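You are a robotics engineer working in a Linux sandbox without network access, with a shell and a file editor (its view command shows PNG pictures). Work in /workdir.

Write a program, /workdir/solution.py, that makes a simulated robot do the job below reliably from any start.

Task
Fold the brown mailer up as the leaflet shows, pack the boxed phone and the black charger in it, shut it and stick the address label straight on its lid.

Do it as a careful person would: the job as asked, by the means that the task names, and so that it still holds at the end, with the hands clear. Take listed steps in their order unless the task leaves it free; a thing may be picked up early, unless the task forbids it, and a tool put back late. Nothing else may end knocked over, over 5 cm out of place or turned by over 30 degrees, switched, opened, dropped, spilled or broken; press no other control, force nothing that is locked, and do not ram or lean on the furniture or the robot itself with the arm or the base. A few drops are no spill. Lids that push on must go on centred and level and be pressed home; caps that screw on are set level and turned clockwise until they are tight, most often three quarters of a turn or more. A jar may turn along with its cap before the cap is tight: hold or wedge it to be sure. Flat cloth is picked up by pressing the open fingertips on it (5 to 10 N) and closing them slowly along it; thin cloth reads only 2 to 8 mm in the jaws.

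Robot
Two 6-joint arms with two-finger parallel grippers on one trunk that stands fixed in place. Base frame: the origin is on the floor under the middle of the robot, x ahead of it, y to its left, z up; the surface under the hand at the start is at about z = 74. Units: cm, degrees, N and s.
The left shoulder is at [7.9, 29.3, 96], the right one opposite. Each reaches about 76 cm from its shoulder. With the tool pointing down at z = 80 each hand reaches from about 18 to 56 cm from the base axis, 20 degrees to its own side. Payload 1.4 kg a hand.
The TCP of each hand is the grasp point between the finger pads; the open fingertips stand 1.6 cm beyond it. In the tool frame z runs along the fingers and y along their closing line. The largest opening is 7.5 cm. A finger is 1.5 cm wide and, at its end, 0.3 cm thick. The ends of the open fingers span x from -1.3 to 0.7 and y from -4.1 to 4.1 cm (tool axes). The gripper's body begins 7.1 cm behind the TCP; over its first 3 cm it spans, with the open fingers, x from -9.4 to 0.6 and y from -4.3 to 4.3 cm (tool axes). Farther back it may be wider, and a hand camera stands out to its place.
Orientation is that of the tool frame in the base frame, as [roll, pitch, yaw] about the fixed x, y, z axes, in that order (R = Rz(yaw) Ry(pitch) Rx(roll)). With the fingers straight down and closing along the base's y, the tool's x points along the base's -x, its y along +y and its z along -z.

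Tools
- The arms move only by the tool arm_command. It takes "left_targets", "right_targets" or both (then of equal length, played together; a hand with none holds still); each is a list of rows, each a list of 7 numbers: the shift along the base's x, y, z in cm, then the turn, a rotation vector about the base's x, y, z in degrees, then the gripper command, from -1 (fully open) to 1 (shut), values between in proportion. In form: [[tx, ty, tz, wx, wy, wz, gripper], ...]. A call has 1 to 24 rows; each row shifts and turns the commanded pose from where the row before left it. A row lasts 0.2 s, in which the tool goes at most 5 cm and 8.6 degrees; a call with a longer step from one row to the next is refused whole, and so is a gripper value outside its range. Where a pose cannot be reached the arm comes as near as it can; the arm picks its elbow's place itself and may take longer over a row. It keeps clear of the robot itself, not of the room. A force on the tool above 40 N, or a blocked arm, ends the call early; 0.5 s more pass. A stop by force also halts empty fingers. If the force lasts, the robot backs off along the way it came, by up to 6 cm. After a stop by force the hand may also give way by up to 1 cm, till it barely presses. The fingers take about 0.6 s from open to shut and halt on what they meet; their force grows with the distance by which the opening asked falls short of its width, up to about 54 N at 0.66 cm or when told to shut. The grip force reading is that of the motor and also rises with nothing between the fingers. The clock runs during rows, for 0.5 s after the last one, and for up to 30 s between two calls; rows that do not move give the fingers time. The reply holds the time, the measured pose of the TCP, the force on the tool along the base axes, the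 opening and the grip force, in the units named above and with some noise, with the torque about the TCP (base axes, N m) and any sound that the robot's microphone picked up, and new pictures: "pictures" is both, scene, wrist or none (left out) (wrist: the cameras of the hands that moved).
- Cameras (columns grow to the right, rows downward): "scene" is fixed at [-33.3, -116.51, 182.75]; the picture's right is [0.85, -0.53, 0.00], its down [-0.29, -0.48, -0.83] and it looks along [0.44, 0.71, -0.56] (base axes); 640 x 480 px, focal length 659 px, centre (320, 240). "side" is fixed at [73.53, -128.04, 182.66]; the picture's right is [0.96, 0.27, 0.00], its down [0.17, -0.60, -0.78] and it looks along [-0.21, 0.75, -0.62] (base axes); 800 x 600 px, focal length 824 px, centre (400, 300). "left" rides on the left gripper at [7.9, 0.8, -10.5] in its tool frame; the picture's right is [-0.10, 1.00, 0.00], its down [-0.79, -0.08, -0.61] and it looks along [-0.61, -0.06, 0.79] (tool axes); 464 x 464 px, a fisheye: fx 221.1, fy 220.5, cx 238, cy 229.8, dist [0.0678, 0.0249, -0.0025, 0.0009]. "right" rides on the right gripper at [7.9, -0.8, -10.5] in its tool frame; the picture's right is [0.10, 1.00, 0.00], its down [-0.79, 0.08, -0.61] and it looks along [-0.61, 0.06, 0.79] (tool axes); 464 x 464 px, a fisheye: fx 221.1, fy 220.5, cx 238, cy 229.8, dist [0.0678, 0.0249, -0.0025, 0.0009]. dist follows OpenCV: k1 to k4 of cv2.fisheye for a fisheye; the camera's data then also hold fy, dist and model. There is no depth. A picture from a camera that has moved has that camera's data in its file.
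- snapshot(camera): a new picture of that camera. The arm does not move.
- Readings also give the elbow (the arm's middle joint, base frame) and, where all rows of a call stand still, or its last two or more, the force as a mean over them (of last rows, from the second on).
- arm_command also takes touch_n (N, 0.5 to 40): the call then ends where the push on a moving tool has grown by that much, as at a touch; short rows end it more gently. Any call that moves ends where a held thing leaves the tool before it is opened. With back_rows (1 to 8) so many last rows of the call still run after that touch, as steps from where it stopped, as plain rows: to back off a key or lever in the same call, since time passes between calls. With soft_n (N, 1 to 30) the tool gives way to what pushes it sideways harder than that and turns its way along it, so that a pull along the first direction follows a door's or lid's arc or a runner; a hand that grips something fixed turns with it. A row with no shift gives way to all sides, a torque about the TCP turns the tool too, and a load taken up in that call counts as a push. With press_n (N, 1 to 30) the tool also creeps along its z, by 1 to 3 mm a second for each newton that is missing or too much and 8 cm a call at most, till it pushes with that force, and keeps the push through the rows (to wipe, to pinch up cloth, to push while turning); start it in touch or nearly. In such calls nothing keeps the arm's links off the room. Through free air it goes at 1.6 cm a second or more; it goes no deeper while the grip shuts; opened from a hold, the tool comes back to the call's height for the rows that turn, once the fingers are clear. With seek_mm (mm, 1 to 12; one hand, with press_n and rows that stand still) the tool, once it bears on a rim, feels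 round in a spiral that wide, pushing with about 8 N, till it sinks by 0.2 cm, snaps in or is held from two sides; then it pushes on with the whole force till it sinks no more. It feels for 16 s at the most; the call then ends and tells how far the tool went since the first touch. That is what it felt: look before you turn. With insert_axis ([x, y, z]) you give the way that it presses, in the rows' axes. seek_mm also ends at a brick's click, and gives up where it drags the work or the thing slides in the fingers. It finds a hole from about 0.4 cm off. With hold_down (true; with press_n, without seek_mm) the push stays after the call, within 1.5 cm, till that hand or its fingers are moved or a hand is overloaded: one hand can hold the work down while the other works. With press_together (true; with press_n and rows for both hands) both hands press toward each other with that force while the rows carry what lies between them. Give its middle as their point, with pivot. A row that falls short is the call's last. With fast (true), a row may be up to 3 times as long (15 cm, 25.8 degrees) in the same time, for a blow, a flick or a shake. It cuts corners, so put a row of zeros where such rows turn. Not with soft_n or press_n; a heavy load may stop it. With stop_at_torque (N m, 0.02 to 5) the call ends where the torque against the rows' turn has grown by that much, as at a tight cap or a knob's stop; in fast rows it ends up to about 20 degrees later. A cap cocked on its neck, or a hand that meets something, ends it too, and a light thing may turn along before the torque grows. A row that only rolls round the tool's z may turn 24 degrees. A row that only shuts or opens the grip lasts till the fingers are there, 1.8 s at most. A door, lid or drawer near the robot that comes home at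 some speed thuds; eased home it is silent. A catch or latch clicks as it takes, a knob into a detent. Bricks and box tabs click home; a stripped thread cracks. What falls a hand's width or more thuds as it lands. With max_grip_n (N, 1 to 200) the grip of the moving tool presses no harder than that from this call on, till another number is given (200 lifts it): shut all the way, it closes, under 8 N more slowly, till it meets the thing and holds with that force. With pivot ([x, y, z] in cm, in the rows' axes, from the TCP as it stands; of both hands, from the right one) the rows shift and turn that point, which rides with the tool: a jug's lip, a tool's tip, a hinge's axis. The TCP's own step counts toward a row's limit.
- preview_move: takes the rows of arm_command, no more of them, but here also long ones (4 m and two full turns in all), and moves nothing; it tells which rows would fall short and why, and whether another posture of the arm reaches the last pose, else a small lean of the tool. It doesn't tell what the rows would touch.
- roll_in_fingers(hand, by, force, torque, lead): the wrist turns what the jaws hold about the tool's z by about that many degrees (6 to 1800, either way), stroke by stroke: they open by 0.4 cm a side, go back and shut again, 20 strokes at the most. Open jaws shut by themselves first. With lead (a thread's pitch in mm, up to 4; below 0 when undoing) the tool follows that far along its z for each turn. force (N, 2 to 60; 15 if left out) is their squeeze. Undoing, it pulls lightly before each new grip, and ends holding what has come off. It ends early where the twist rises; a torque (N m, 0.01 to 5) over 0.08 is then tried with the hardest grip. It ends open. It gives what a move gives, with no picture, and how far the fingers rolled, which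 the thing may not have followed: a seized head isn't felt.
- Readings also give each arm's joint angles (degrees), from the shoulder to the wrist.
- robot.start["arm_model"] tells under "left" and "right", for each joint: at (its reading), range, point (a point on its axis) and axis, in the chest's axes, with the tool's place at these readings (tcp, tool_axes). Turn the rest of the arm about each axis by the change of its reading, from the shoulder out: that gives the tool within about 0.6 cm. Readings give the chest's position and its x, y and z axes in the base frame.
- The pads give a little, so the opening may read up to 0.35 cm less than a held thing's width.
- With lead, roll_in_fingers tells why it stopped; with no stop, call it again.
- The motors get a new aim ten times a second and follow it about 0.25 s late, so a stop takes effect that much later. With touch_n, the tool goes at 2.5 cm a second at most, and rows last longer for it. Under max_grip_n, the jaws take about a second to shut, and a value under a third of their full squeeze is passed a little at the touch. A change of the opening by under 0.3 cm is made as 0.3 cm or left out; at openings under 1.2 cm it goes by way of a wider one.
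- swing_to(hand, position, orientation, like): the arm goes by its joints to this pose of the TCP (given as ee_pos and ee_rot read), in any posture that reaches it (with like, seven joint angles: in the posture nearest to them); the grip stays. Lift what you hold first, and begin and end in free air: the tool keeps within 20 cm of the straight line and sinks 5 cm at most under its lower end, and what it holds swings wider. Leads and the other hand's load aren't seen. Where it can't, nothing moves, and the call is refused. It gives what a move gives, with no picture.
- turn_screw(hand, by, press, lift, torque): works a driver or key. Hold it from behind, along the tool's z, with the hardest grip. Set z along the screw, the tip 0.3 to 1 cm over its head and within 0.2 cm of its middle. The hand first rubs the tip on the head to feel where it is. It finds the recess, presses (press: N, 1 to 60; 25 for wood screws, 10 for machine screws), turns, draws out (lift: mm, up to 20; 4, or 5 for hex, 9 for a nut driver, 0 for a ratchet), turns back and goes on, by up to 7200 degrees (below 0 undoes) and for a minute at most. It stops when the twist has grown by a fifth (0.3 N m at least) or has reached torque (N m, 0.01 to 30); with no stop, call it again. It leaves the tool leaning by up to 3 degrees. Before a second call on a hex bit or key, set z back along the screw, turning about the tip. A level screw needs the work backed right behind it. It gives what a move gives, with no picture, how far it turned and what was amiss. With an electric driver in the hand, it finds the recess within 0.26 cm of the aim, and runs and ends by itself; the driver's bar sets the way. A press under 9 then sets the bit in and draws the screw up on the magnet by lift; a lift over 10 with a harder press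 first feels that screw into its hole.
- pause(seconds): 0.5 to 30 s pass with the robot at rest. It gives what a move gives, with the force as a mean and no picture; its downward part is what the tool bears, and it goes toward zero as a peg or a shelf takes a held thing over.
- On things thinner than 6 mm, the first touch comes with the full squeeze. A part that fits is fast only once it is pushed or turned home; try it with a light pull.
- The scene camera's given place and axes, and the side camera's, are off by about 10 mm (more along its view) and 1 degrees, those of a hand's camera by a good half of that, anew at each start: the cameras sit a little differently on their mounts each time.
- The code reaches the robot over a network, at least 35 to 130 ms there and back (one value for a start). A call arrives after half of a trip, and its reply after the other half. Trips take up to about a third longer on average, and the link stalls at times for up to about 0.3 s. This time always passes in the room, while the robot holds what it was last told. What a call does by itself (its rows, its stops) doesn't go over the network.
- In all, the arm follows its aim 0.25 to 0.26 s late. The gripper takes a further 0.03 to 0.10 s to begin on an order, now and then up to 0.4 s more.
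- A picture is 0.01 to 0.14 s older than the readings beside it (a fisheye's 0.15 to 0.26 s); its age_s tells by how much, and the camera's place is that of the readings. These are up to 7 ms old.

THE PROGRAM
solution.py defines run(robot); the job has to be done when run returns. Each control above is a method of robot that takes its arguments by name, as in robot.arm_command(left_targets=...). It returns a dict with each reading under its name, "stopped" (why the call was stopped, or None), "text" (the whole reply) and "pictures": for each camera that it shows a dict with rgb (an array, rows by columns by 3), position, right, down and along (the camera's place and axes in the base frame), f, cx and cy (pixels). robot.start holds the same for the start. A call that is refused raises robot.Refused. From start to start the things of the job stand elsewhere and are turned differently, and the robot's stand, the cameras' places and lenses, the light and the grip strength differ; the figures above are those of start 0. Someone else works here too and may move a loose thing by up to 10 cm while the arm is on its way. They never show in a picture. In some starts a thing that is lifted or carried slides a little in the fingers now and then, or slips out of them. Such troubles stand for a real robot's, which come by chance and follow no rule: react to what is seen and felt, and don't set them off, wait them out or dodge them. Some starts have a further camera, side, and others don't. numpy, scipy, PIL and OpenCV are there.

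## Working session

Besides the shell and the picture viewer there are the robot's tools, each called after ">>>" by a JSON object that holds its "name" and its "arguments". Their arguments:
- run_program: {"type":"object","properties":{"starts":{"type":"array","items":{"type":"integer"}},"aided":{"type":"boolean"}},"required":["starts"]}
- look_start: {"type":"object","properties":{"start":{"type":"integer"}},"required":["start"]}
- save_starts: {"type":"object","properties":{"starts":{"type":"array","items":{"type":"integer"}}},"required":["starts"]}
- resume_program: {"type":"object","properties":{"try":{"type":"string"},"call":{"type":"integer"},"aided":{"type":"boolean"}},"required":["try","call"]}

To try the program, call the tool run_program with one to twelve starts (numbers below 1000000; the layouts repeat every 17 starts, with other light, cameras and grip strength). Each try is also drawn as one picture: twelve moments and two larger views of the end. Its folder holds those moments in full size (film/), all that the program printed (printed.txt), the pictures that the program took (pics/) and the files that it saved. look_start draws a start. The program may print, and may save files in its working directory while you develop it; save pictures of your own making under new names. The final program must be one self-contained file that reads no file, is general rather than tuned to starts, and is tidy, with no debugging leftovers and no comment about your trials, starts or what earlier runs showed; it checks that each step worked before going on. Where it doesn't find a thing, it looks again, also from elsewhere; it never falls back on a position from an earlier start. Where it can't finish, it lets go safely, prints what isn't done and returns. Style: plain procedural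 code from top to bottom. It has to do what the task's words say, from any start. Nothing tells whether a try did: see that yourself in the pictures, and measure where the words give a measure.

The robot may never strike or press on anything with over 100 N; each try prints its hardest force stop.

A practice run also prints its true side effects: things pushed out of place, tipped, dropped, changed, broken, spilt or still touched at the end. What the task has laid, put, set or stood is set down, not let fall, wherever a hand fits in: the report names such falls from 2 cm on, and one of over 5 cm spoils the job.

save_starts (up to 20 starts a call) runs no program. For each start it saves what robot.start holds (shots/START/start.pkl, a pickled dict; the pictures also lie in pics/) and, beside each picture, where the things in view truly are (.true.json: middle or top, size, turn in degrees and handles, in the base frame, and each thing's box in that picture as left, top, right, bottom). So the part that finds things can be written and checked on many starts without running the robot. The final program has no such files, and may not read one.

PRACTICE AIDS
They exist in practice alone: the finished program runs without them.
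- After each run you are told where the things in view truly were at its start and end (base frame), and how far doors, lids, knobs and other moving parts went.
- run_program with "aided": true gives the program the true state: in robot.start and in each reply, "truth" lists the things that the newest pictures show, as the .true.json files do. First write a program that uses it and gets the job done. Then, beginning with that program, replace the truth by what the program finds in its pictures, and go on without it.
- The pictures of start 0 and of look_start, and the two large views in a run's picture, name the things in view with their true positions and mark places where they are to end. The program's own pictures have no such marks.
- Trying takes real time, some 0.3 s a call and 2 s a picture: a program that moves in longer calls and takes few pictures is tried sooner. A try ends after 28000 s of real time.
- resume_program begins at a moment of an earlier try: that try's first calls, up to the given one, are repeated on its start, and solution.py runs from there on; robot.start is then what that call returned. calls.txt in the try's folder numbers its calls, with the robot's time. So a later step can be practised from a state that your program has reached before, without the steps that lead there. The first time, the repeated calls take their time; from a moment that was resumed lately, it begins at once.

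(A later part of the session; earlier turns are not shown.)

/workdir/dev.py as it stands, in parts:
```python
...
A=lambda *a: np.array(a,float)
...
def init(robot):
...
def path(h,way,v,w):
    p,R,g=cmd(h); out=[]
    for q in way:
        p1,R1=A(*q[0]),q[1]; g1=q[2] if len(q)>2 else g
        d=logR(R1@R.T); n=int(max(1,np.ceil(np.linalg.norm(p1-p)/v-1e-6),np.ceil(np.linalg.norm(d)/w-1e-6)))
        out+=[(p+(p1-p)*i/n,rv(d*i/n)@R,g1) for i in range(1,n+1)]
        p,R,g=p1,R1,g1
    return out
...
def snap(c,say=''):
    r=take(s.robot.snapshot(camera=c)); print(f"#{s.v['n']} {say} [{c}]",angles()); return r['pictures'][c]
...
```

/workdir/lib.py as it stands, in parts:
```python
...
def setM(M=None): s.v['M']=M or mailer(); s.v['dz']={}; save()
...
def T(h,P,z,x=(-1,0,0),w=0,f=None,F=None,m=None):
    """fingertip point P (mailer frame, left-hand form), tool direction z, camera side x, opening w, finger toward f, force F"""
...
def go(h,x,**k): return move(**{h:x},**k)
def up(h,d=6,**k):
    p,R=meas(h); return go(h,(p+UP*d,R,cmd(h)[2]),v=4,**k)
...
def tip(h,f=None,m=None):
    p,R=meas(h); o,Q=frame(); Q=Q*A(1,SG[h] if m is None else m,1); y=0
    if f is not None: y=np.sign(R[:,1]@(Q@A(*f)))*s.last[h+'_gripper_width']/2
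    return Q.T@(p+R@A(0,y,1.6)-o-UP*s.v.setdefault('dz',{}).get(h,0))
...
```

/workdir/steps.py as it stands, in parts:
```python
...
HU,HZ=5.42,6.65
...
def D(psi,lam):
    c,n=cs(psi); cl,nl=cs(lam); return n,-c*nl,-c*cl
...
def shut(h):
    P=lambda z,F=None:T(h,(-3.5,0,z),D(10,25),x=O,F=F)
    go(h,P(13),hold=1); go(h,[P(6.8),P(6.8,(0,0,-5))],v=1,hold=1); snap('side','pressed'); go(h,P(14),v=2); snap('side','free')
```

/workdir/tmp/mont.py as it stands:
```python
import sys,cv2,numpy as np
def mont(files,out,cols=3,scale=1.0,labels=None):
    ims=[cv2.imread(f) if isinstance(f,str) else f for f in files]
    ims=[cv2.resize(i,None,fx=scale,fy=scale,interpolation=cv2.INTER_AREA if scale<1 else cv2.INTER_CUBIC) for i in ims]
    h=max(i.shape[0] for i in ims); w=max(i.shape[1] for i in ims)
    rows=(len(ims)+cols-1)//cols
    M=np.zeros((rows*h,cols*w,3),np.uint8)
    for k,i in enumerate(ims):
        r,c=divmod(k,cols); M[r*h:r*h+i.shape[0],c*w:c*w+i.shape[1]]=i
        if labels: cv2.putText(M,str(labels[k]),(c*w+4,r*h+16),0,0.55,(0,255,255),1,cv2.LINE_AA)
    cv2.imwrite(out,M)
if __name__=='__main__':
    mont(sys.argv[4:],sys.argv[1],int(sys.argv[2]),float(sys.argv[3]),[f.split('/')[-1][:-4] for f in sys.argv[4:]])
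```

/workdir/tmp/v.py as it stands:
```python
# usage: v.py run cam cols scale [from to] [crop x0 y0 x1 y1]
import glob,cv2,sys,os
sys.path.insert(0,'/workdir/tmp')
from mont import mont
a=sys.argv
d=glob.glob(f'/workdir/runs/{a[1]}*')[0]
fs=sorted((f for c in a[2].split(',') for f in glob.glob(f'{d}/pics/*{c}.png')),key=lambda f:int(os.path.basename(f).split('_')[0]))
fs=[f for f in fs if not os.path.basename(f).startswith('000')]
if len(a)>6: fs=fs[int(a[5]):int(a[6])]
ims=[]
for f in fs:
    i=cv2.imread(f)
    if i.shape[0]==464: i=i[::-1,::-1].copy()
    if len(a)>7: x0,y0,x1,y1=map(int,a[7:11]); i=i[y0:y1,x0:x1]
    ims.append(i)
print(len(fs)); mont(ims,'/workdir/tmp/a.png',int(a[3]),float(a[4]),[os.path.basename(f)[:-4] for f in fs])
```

View /workdir/tmp/a.png

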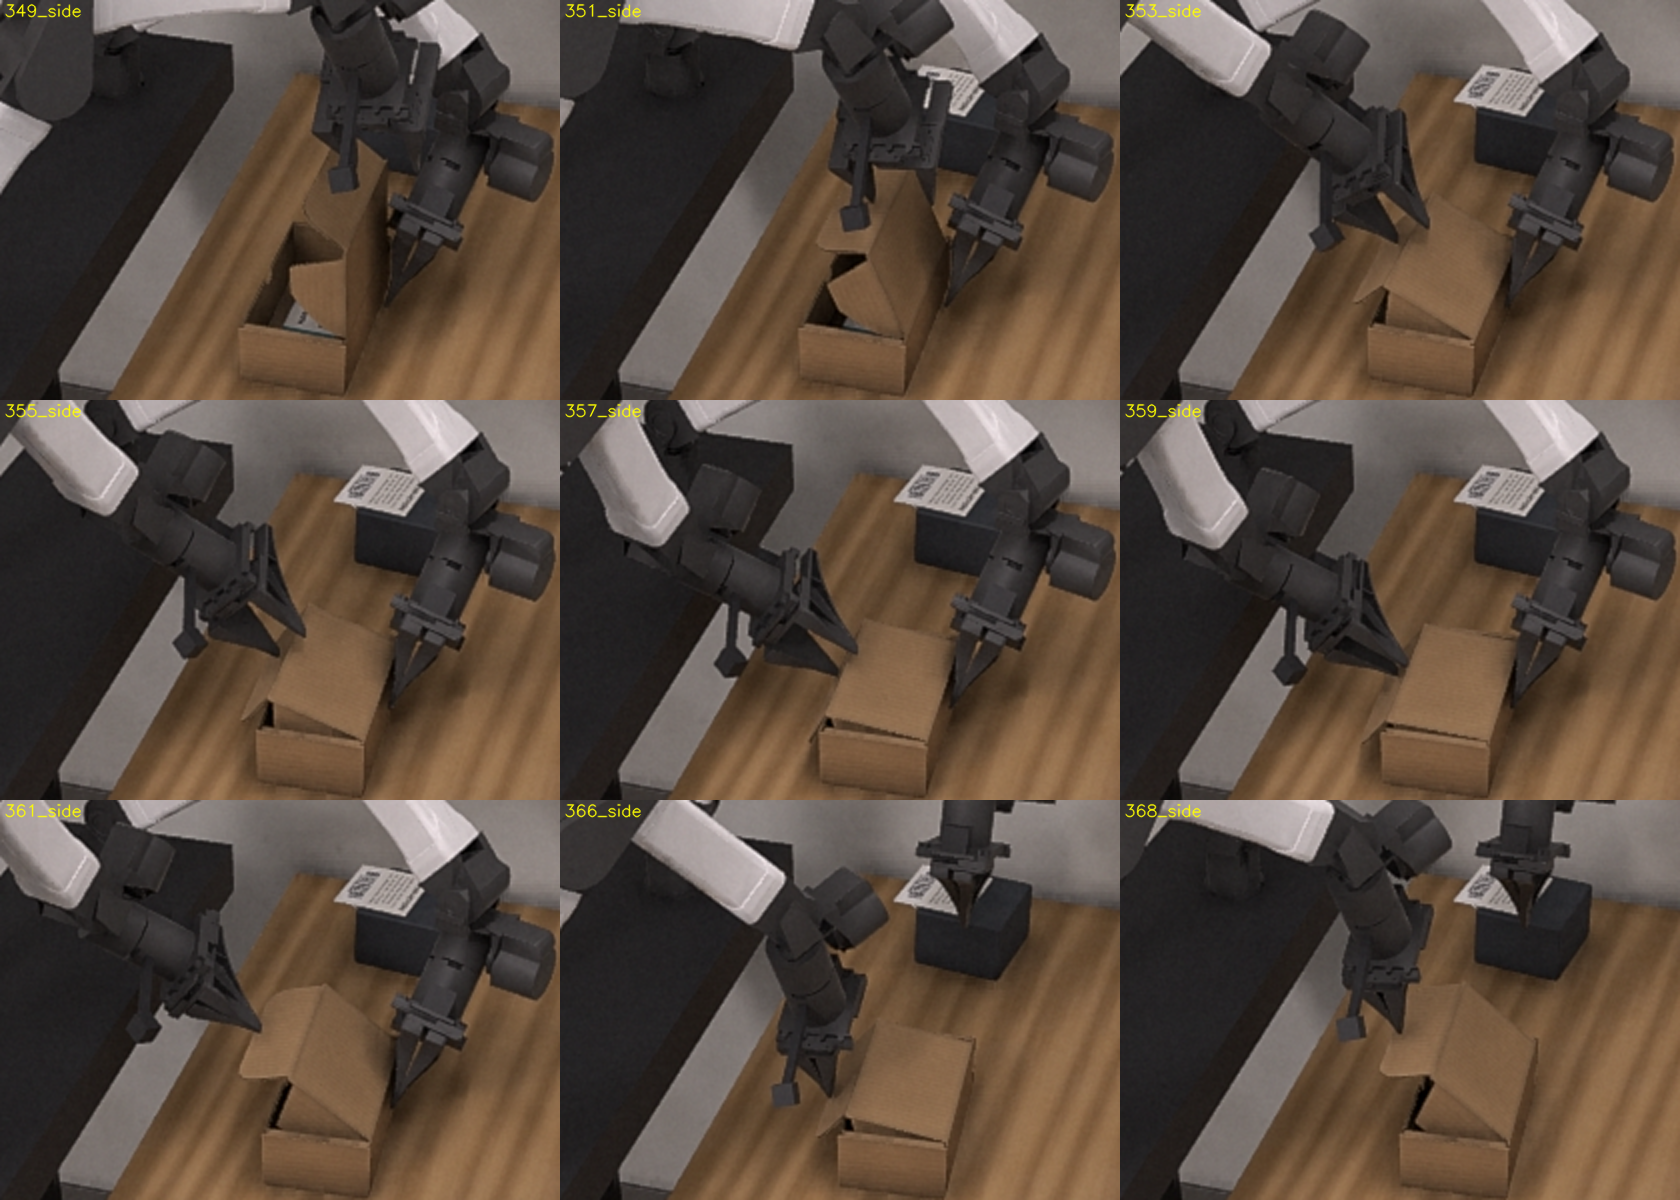

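```bash
cd /workdir && cat >> steps.py <<'E'
def tuck(h,lam=12):
    def C(fold,phi,fw,w,sd=4.2,N=1.5,off=.3):
        Q1=Ry(-fold); Q2=Ry(-fold-phi)
        return T(h,A(HU,0,HZ)+Q1@A(0,0,10.5)+Q2@A(off,0,sd),D(fw,lam),x=O,w=w,f=FR,F=(0,0,-N))
    t=C(0,52,4,7,N=0,off=2); go(h,[(t[0]+A(-3,-6,1),)+t[1:],t],v=3,w=8,hold=1); snap('side','ready')
    for way in (((0,60,4,7,4.4,0),(2,80,4,7,4.2,.3),(6,102,4,6.5,4.2,.5)),((18,108,4,4.8),(32,114,6,4.6)),((46,120,12,4.4),),((56,120,18,4.4),(63,118,24,4.4)),((72,106,30,4.4,2.6),(80,100,30,4,1.3))):
        go(h,[C(*a) for a in way],v=1,hold=1); snap('side',str(way[-1])); print(tip(h,FR))
    up(h,7); snap('side','free')
E
cat > solution.py <<'E'
import sys; sys.path.insert(0,'/workdir')
from steps import *
def run(robot):
    init(robot); setM()
    tuck('right'); shut('right')
E
python dry.py 055 289
```

```text
dry oktuck 294 {'right reach': (10, 2.2, array([ 44.,  67.,   2.,  88.,  85., -44.]))}
tuck 296 {'right reach': (4, 1.2, array([ 46.,  64.,  16.,  88.,  85., -42.]))}
```

>>> {"name": "resume_program", "arguments": {"try": "055_start0", "call": 289, "aided": true}}

```text
start 0: the program crashed; ended at 392 s after 1 calls; force stops 0; side effects: black charger was let fall 2 cm into its place; picture: runs/061_start0/film.png
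truly, at the start (base frame, cm): brown mailer middle [36.8, 4.6, 74.1], turned -67.0 degrees; boxed phone middle [41.8, -31.6, 74.8], turned -22.0 degrees; brown mailer inside top [37.1, 4.8, 74.3], turned -67.0 degrees; black charger middle [25.6, -16.5, 75.0], turned -101.0 degrees; address label middle [35.1, 44.9, 81.5], turned -98.0 degrees; brown mailer left outer wall middle [31.7, 16.7, 74.1], turned to -0.0 degrees (shut 90.0, open 0.0); brown mailer right front ear middle [33.5, -9.6, 74.1], turned to -0.0 degrees (shut 90.0, open 0.0); brown mailer left back ear middle [40.0, 18.9, 74.1], turned to 0.0 degrees (shut 90.0, open 0.0); brown mailer left wall top middle [30.3, 20.0, 74.1], turned to 0.0 degrees (shut 90.0, open 0.0); brown mailer left inner wall middle [29.0, 23.3, 74.1], turned to 0.0 degrees (shut 90.0, open 0.0); brown mailer left front ear middle [24.3, 12.3, 74.1], turned to -0.0 degrees (shut 90.0, open 0.0); brown mailer back wall middle [44.8, 8.0, 74.1], turned to -0.0 degrees (shut 90.0, open 0.0); brown mailer right outer wall middle [41.8, -7.4, 74.1], turned to -0.0 degrees (shut 90.0, open 0.0); brown mailer right wall top middle [43.2, -10.8, 74.1], turned to 0.0 degrees (shut 90.0, open 0.0); brown mailer left lid wing middle [48.3, 21.5, 74.1], turned to 0.0 degrees (shut 90.0, open 0.0); brown mailer right inner wall middle [44.6, -14.0, 74.1], turned to 0.0 degrees (shut 90.0, open 0.0)
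truly, at the end (base frame, cm): brown mailer middle [38.0, 5.9, 74.1], turned -92.0 degrees; boxed phone middle [37.9, 5.9, 75.1], turned 87.0 degrees; brown mailer inside top [38.4, 5.8, 74.3], turned -92.0 degrees; black charger middle [41.4, 7.5, 77.0], turned -92.0 degrees; address label middle [35.1, 44.9, 81.5], turned -98.0 degrees; brown mailer tuck flap middle [41.5, 5.7, 93.0], turned to 51.4 degrees (shut 90.0, open 0.0); brown mailer right lid wing middle [40.9, -2.8, 86.0], turned to 93.4 degrees (shut 90.0, open 0.0); brown mailer lid middle [43.6, 5.7, 85.9], turned to -0.8 degrees (shut 90.0, open 0.0); brown mailer left lid wing middle [41.5, 14.3, 86.0], turned to 92.4 degrees (shut 90.0, open 0.0); brown mailer right wall top middle [37.6, -3.7, 80.7], turned to 81.1 degrees (shut 90.0, open 0.0); label feeder middle [38.7, 44.4, 77.7], turned -98.0 degrees; brown mailer right back ear middle [40.7, -3.8, 77.3], turned to 89.5 degrees (shut 90.0, open 0.0); brown mailer back wall middle [43.4, 5.7, 77.4], turned to 89.4 degrees (shut 90.0, open 0.0); brown mailer right inner wall middle [37.6, -3.3, 77.6], turned to 98.2 degrees (shut 90.0, open 0.0); brown mailer right outer wall middle [37.6, -4.0, 77.4], turned to 89.6 degrees (shut 90.0, open 0.0); brown mailer left wall top middle [38.3, 15.4, 80.7], turned to 81.9 degrees (shut 90.0, open 0.0)
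truly, parts that move: brown mailer left outer wall turns from 90 (shut) to 0 (open) degrees: -0 at the start, -0 to -0 on the way, -0 at the end; brown mailer right front ear turns from 90 (shut) to 0 (open) degrees: -0 at the start, -0 to -0 on the way, -0 at the end; brown mailer left back ear turns from 90 (shut) to 0 (open) degrees: 0 at the start, 0 to 0 on the way, 0 at the end; brown mailer left wall top turns from 90 (shut) to 0 (open) degrees: 0 at the start, 0 to 81.9 on the way, 81.9 at the end; brown mailer left inner wall turns from 90 (shut) to 0 (open) degrees: 0 at the start, 0 to 0 on the way, 0 at the end; brown mailer left front ear turns from 90 (shut) to 0 (open) degrees: -0 at the start, -0 to -0 on the way, -0 at the end; brown mailer back wall turns from 90 (shut) to 0 (open) degrees: -0 at the start, -0 to 89.4 on the way, 89.4 at the end; brown mailer right outer wall turns from 90 (shut) to 0 (open) degrees: -0 at the start, -0 to 89.6 on the way, 89.6 at the end
resumed 390.0 389.9
!! unreachable right [ 3.34  0.   21.31] 3.1 [ 44.  58.  22.  81.  85. -44.]
ODD right hand out of reach, row 8 (row 8: joint 4 at its end (1 is at the shoulder); short by 0.5 cm and 0.0 degrees)  approached as far as the arm can
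Traceback (most recent call last):
  File "solution.py", line 5, in run
    tuck('right'); shut('right')
    ~~~~^^^^^^^^^
  File "/workdir/steps.py", line 294, in tuck
    t=C(0,52,4,7,N=0,off=2); go(h,[(t[0]+A(-3,-6,1),)+t[1:],t],v=3,w=8,hold=1); snap('side','ready')
                             ~~^^^^^^^^^^^^^^^^^^^^^^^^^^^^^^^^^^^^^^^^^^^^^^^
  File "/workdir/lib.py", line 23, in go
    def go(h,x,**k): return move(**{h:x},**k)
                            ~~~~^^^^^^^^^^^^^
  File "/workdir/dev.py", line 67, in move
    if any('out of reach' in x for x in odd): raise RuntimeError('short')
                                              ^^^^^^^^^^^^^^^^^^^^^^^^^^^
RuntimeError: short
```

```bash
cd /workdir && python tmp/v.py 061 side 5 1.6 1 14 260 130 490 330; tail -1 runs/061_start0/calls.txt
```

```text
0
290 392.3 s arm_commandTraceback (most recent call last):
  File "/workdir/tmp/v.py", line 16, in <module>
    print(len(fs)); mont(ims,'/workdir/tmp/a.png',int(a[3]),float(a[4]),[os.path.basename(f)[:-4] for f in fs])
                    ~~~~^^^^^^^^^^^^^^^^^^^^^^^^^^^^^^^^^^^^^^^^^^^^^^^^^^^^^^^^^^^^^^^^^^^^^^^^^^^^^^^^^^^^^^^
  File "/workdir/tmp/mont.py", line 5, in mont
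    h=max(i.shape[0] for i in ims); w=max(i.shape[1] for i in ims)
ValueError: max() iterable argument is empty
```

View /workdir/tmp/a.png

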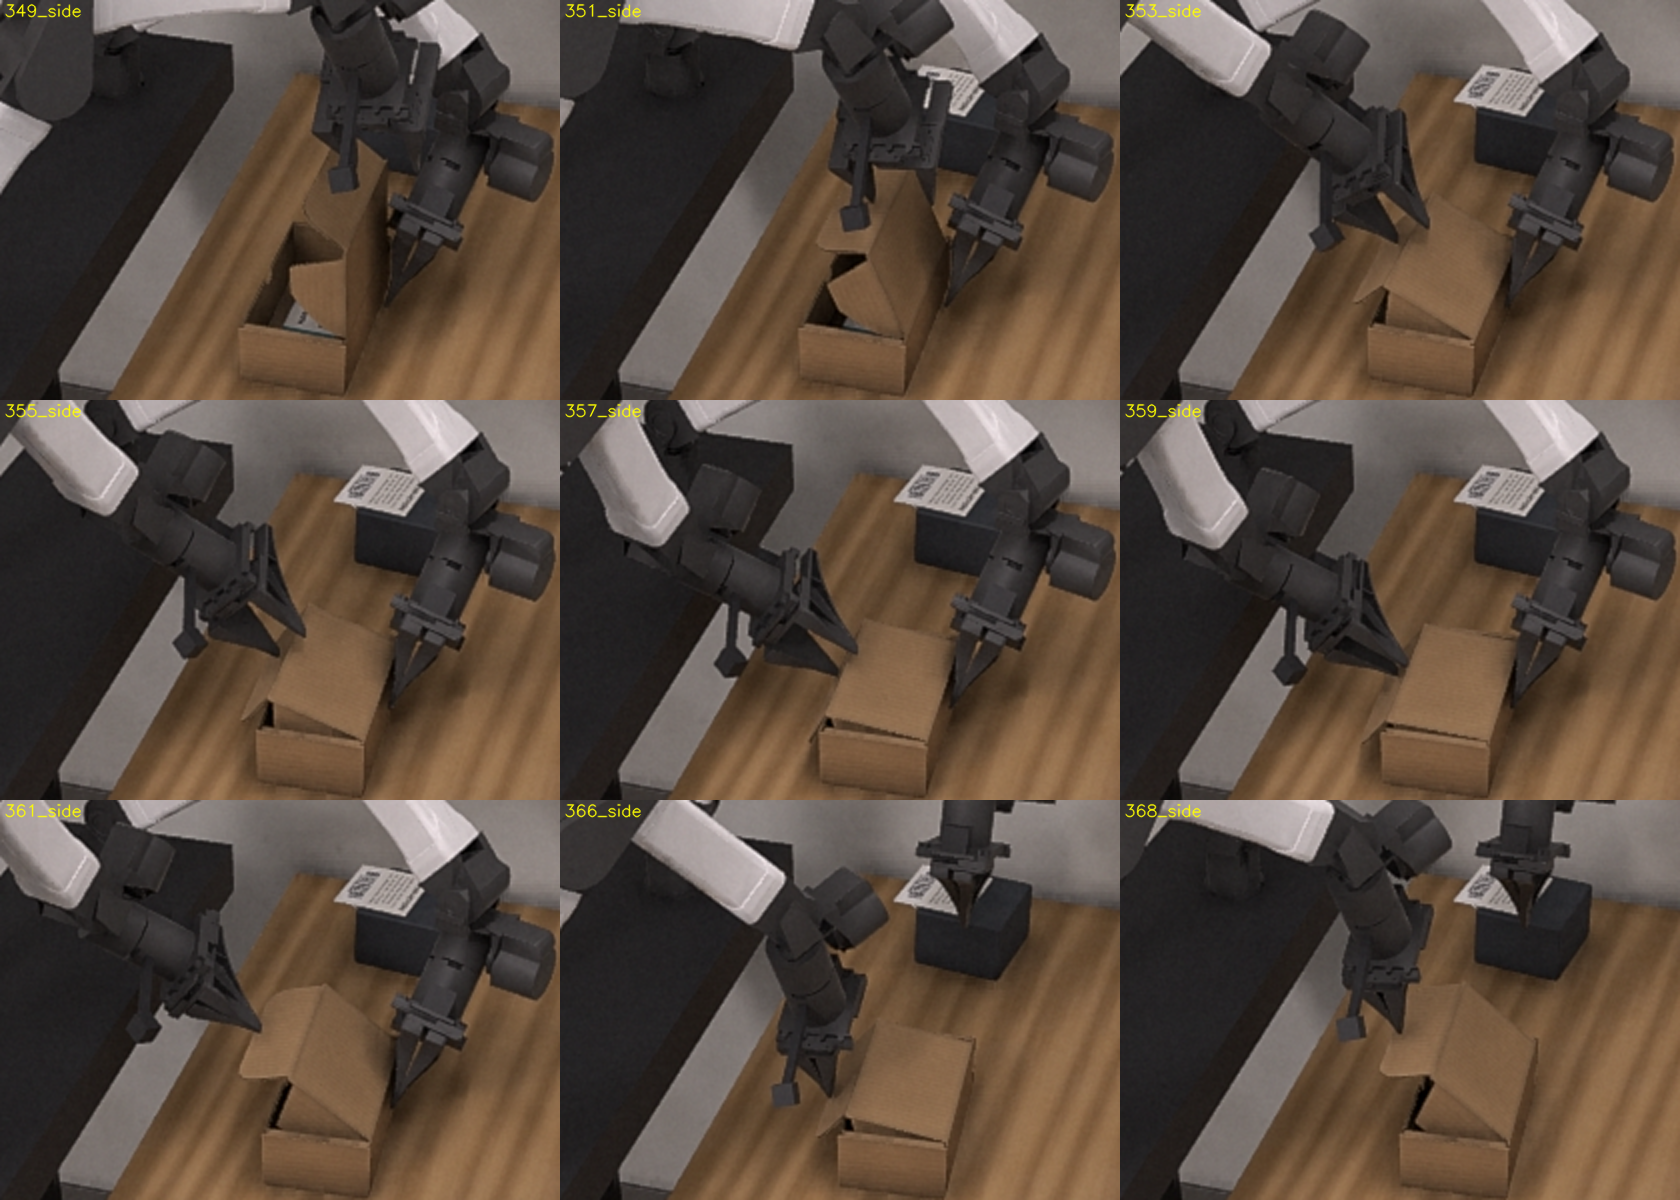

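```bash
cd /workdir && sed -i 's/def tuck(h,lam=12)/def tuck(h,lam=22)/; s/t=C(0,52,4,7,N=0,off=2); go(h,\[(t\[0\]+A(-3,-6,1),)+t\[1:\],t\]/t=C(0,52,12,7,N=0,off=1.5); go(h,[(t[0]+A(-3,-6,1),)+t[1:],t]/; s/((0,60,4,7,4.4,0),(2,80,4,7,4.2,.3),(6,102/((0,60,10,7,4.4,0),(2,80,7,7,4.2,.3),(6,102/' steps.py; python dry.py 055 289
```

```text
dry ok
```

>>> {"name": "resume_program", "arguments": {"try": "055_start0", "call": 289, "aided": true}}

```text
start 0: the program ran to its end; ended at 410 s after 19 calls; force stops 0; side effects: black charger was let fall 2 cm into its place; picture: runs/062_start0/film.png
truly, at the start (base frame, cm): brown mailer middle [36.8, 4.6, 74.1], turned -67.0 degrees; boxed phone middle [41.8, -31.6, 74.8], turned -22.0 degrees; brown mailer inside top [37.1, 4.8, 74.3], turned -67.0 degrees; black charger middle [25.6, -16.5, 75.0], turned -101.0 degrees; address label middle [35.1, 44.9, 81.5], turned -98.0 degrees; brown mailer left outer wall middle [31.7, 16.7, 74.1], turned to -0.0 degrees (shut 90.0, open 0.0); brown mailer right front ear middle [33.5, -9.6, 74.1], turned to -0.0 degrees (shut 90.0, open 0.0); brown mailer left back ear middle [40.0, 18.9, 74.1], turned to 0.0 degrees (shut 90.0, open 0.0); brown mailer left wall top middle [30.3, 20.0, 74.1], turned to 0.0 degrees (shut 90.0, open 0.0); brown mailer left inner wall middle [29.0, 23.3, 74.1], turned to 0.0 degrees (shut 90.0, open 0.0); brown mailer left front ear middle [24.3, 12.3, 74.1], turned to -0.0 degrees (shut 90.0, open 0.0); brown mailer back wall middle [44.8, 8.0, 74.1], turned to -0.0 degrees (shut 90.0, open 0.0); brown mailer right outer wall middle [41.8, -7.4, 74.1], turned to -0.0 degrees (shut 90.0, open 0.0); brown mailer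 right wall top middle [43.2, -10.8, 74.1], turned to 0.0 degrees (shut 90.0, open 0.0); brown mailer left lid wing middle [48.3, 21.5, 74.1], turned to 0.0 degrees (shut 90.0, open 0.0); brown mailer right inner wall middle [44.6, -14.0, 74.1], turned to 0.0 degrees (shut 90.0, open 0.0)
truly, at the end (base frame, cm): brown mailer middle [40.4, 5.8, 74.1], turned -89.0 degrees; boxed phone middle [40.1, 5.9, 75.1], turned 90.0 degrees; brown mailer inside top [40.8, 5.8, 74.3], turned -89.0 degrees; black charger middle [43.5, 7.7, 76.9], turned -89.0 degrees; address label middle [35.1, 44.9, 81.5], turned -98.0 degrees; brown mailer tuck flap middle [37.2, 5.8, 88.9], turned to 67.2 degrees (shut 90.0, open 0.0); brown mailer lid middle [42.9, 5.9, 85.0], turned to 33.1 degrees (shut 90.0, open 0.0); brown mailer front wall middle [35.0, 5.7, 77.4], turned to 89.4 degrees (shut 90.0, open 0.0); brown mailer right lid wing middle [41.1, -2.7, 83.7], turned to 93.2 degrees (shut 90.0, open 0.0); brown mailer left lid wing middle [40.7, 14.4, 83.7], turned to 92.3 degrees (shut 90.0, open 0.0); brown mailer right wall top middle [40.6, -3.7, 80.7], turned to 81.2 degrees (shut 90.0, open 0.0); brown mailer left wall top middle [40.2, 15.4, 80.7], turned to 81.7 degrees (shut 90.0, open 0.0); brown mailer right front ear middle [37.6, -3.7, 77.3], turned to 89.5 degrees (shut 90.0, open 0.0); brown mailer right inner wall middle [40.6, -3.3, 77.6], turned to 98.1 degrees (shut 90.0, open 0.0); brown mailer right outer wall middle [40.6, -4.0, 77.4], turned to 89.6 degrees (shut 90.0, open 0.0); brown mailer left inner wall middle [40.2, 15.0, 77.6], turned to 97.6 degrees (shut 90.0, open 0.0)
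truly, parts that move: brown mailer left outer wall turns from 90 (shut) to 0 (open) degrees: -0 at the start, -0 to -0 on the way, -0 at the end; brown mailer right front ear turns from 90 (shut) to 0 (open) degrees: -0 at the start, -0 to 89.5 on the way, 89.5 at the end; brown mailer left back ear turns from 90 (shut) to 0 (open) degrees: 0 at the start, 0 to 0 on the way, 0 at the end; brown mailer left wall top turns from 90 (shut) to 0 (open) degrees: 0 at the start, 0 to 81.9 on the way, 81.7 at the end; brown mailer left inner wall turns from 90 (shut) to 0 (open) degrees: 0 at the start, 0 to 97.6 on the way, 97.6 at the end; brown mailer left front ear turns from 90 (shut) to 0 (open) degrees: -0 at the start, -0 to 89.5 on the way, 89.5 at the end; brown mailer back wall turns from 90 (shut) to 0 (open) degrees: -0 at the start, -0 to 91.2 on the way, 90 at the end; brown mailer right outer wall turns from 90 (shut) to 0 (open) degrees: -0 at the start, -0 to 89.6 on the way, 89.6 at the end
resumed 390.0 389.9
#288 ready [side] M=(38.0, 5.9, 74.1, -92.0, 0) bw=89 l=-1 llw=92 lwt=82 rbe=90 riw=98 rlw=93 row=90 rwt=81 tf=51
#290 (6, 102, 4, 6.5, 4.2, 0.5) [side] M=(38.0, 5.9, 74.1, -92.0, 0) bw=90 fw=90 l=8 llw=92 lwt=82 rbe=90 riw=98 rlw=93 row=90 rwt=81 tf=86
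[ 0.37  0.11 17.3 ]
#292 (32, 114, 6, 4.6) [side] M=(38.0, 5.9, 74.1, -92.0, 0) bw=91 fw=90 l=29 llw=92 lwt=82 rbe=90 riw=98 rlw=93 row=90 rwt=81 tf=107
[-2.82 -0.03 13.14]
#294 (46, 120, 12, 4.4) [side] M=(38.0, 5.9, 74.1, -92.0, 0) bw=91 fw=90 l=44 liw=98 llw=92 lwt=82 riw=98 rlw=93 row=90 rwt=81 tf=117
[-3.25 -0.11 11.01]
#296 (63, 118, 24, 4.4) [side] M=(38.1, 5.9, 74.1, -92.0, 0) bw=91 fw=90 l=65 liw=98 llw=92 lwt=82 riw=98 rlw=93 row=90 rwt=81 tf=117
[-4.04 -0.23  8.11]
STOP stopped in row 4 (right hand): the held thing left the tool; the commanded pose is now the measured one
#298 (80, 100, 30, 4, 1.3) [side] M=(38.2, 5.9, 74.1, -92.0, 0) bw=91 fw=90 l=69 lfe=90 llw=92 lwt=82 riw=98 rlw=93 row=90 rwt=81 tf=116
[-4.23 -0.42  7.65]
#300 free [side] M=(38.4, 5.9, 74.1, -92.0, 0) bw=91 fw=89 l=40 lfe=90 llw=92 lwt=82 riw=98 rlw=93 row=90 rwt=81 tf=76
#303 pressed [side] M=(40.4, 5.8, 74.1, -89.0, 0) fw=89 l=48 lfe=90 liw=98 llw=92 lwt=82 riw=98 rlw=93 row=90 rwt=81 tf=88
#305 free [side] M=(40.4, 5.8, 74.1, -89.0, 0) fw=89 l=33 lfe=90 liw=98 llw=92 lwt=82 riw=98 rlw=93 row=90 rwt=81 tf=67
```

```bash
cd /workdir && python tmp/v.py 062 side 5 1.6 1 14 260 130 490 330; tail -1 runs/062_start0/calls.txt
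```

```text
9
308 410.1 s snapshot
```

View /workdir/tmp/a.png

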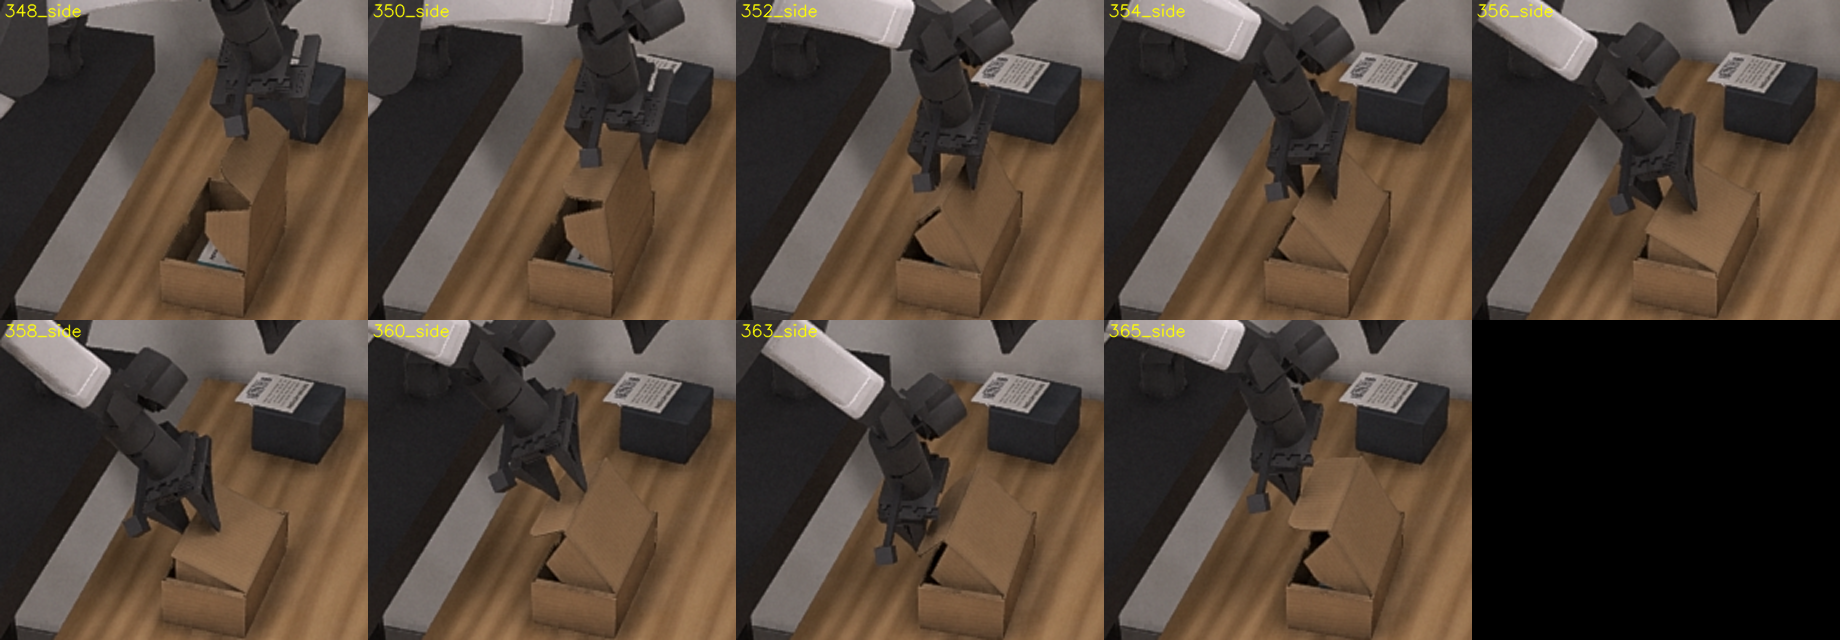

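```bash
cd /workdir; ls; cat solution.py
```

```text
__pycache__
dev.py
dry.py
kin.py
lib.py
pics
resume_from
runs
shots
solution.py
start0
steps.py
tmp
import sys; sys.path.insert(0,'/workdir')
from steps import *
def run(robot):
    init(robot); setM()
    tuck('right'); shut('right')
```

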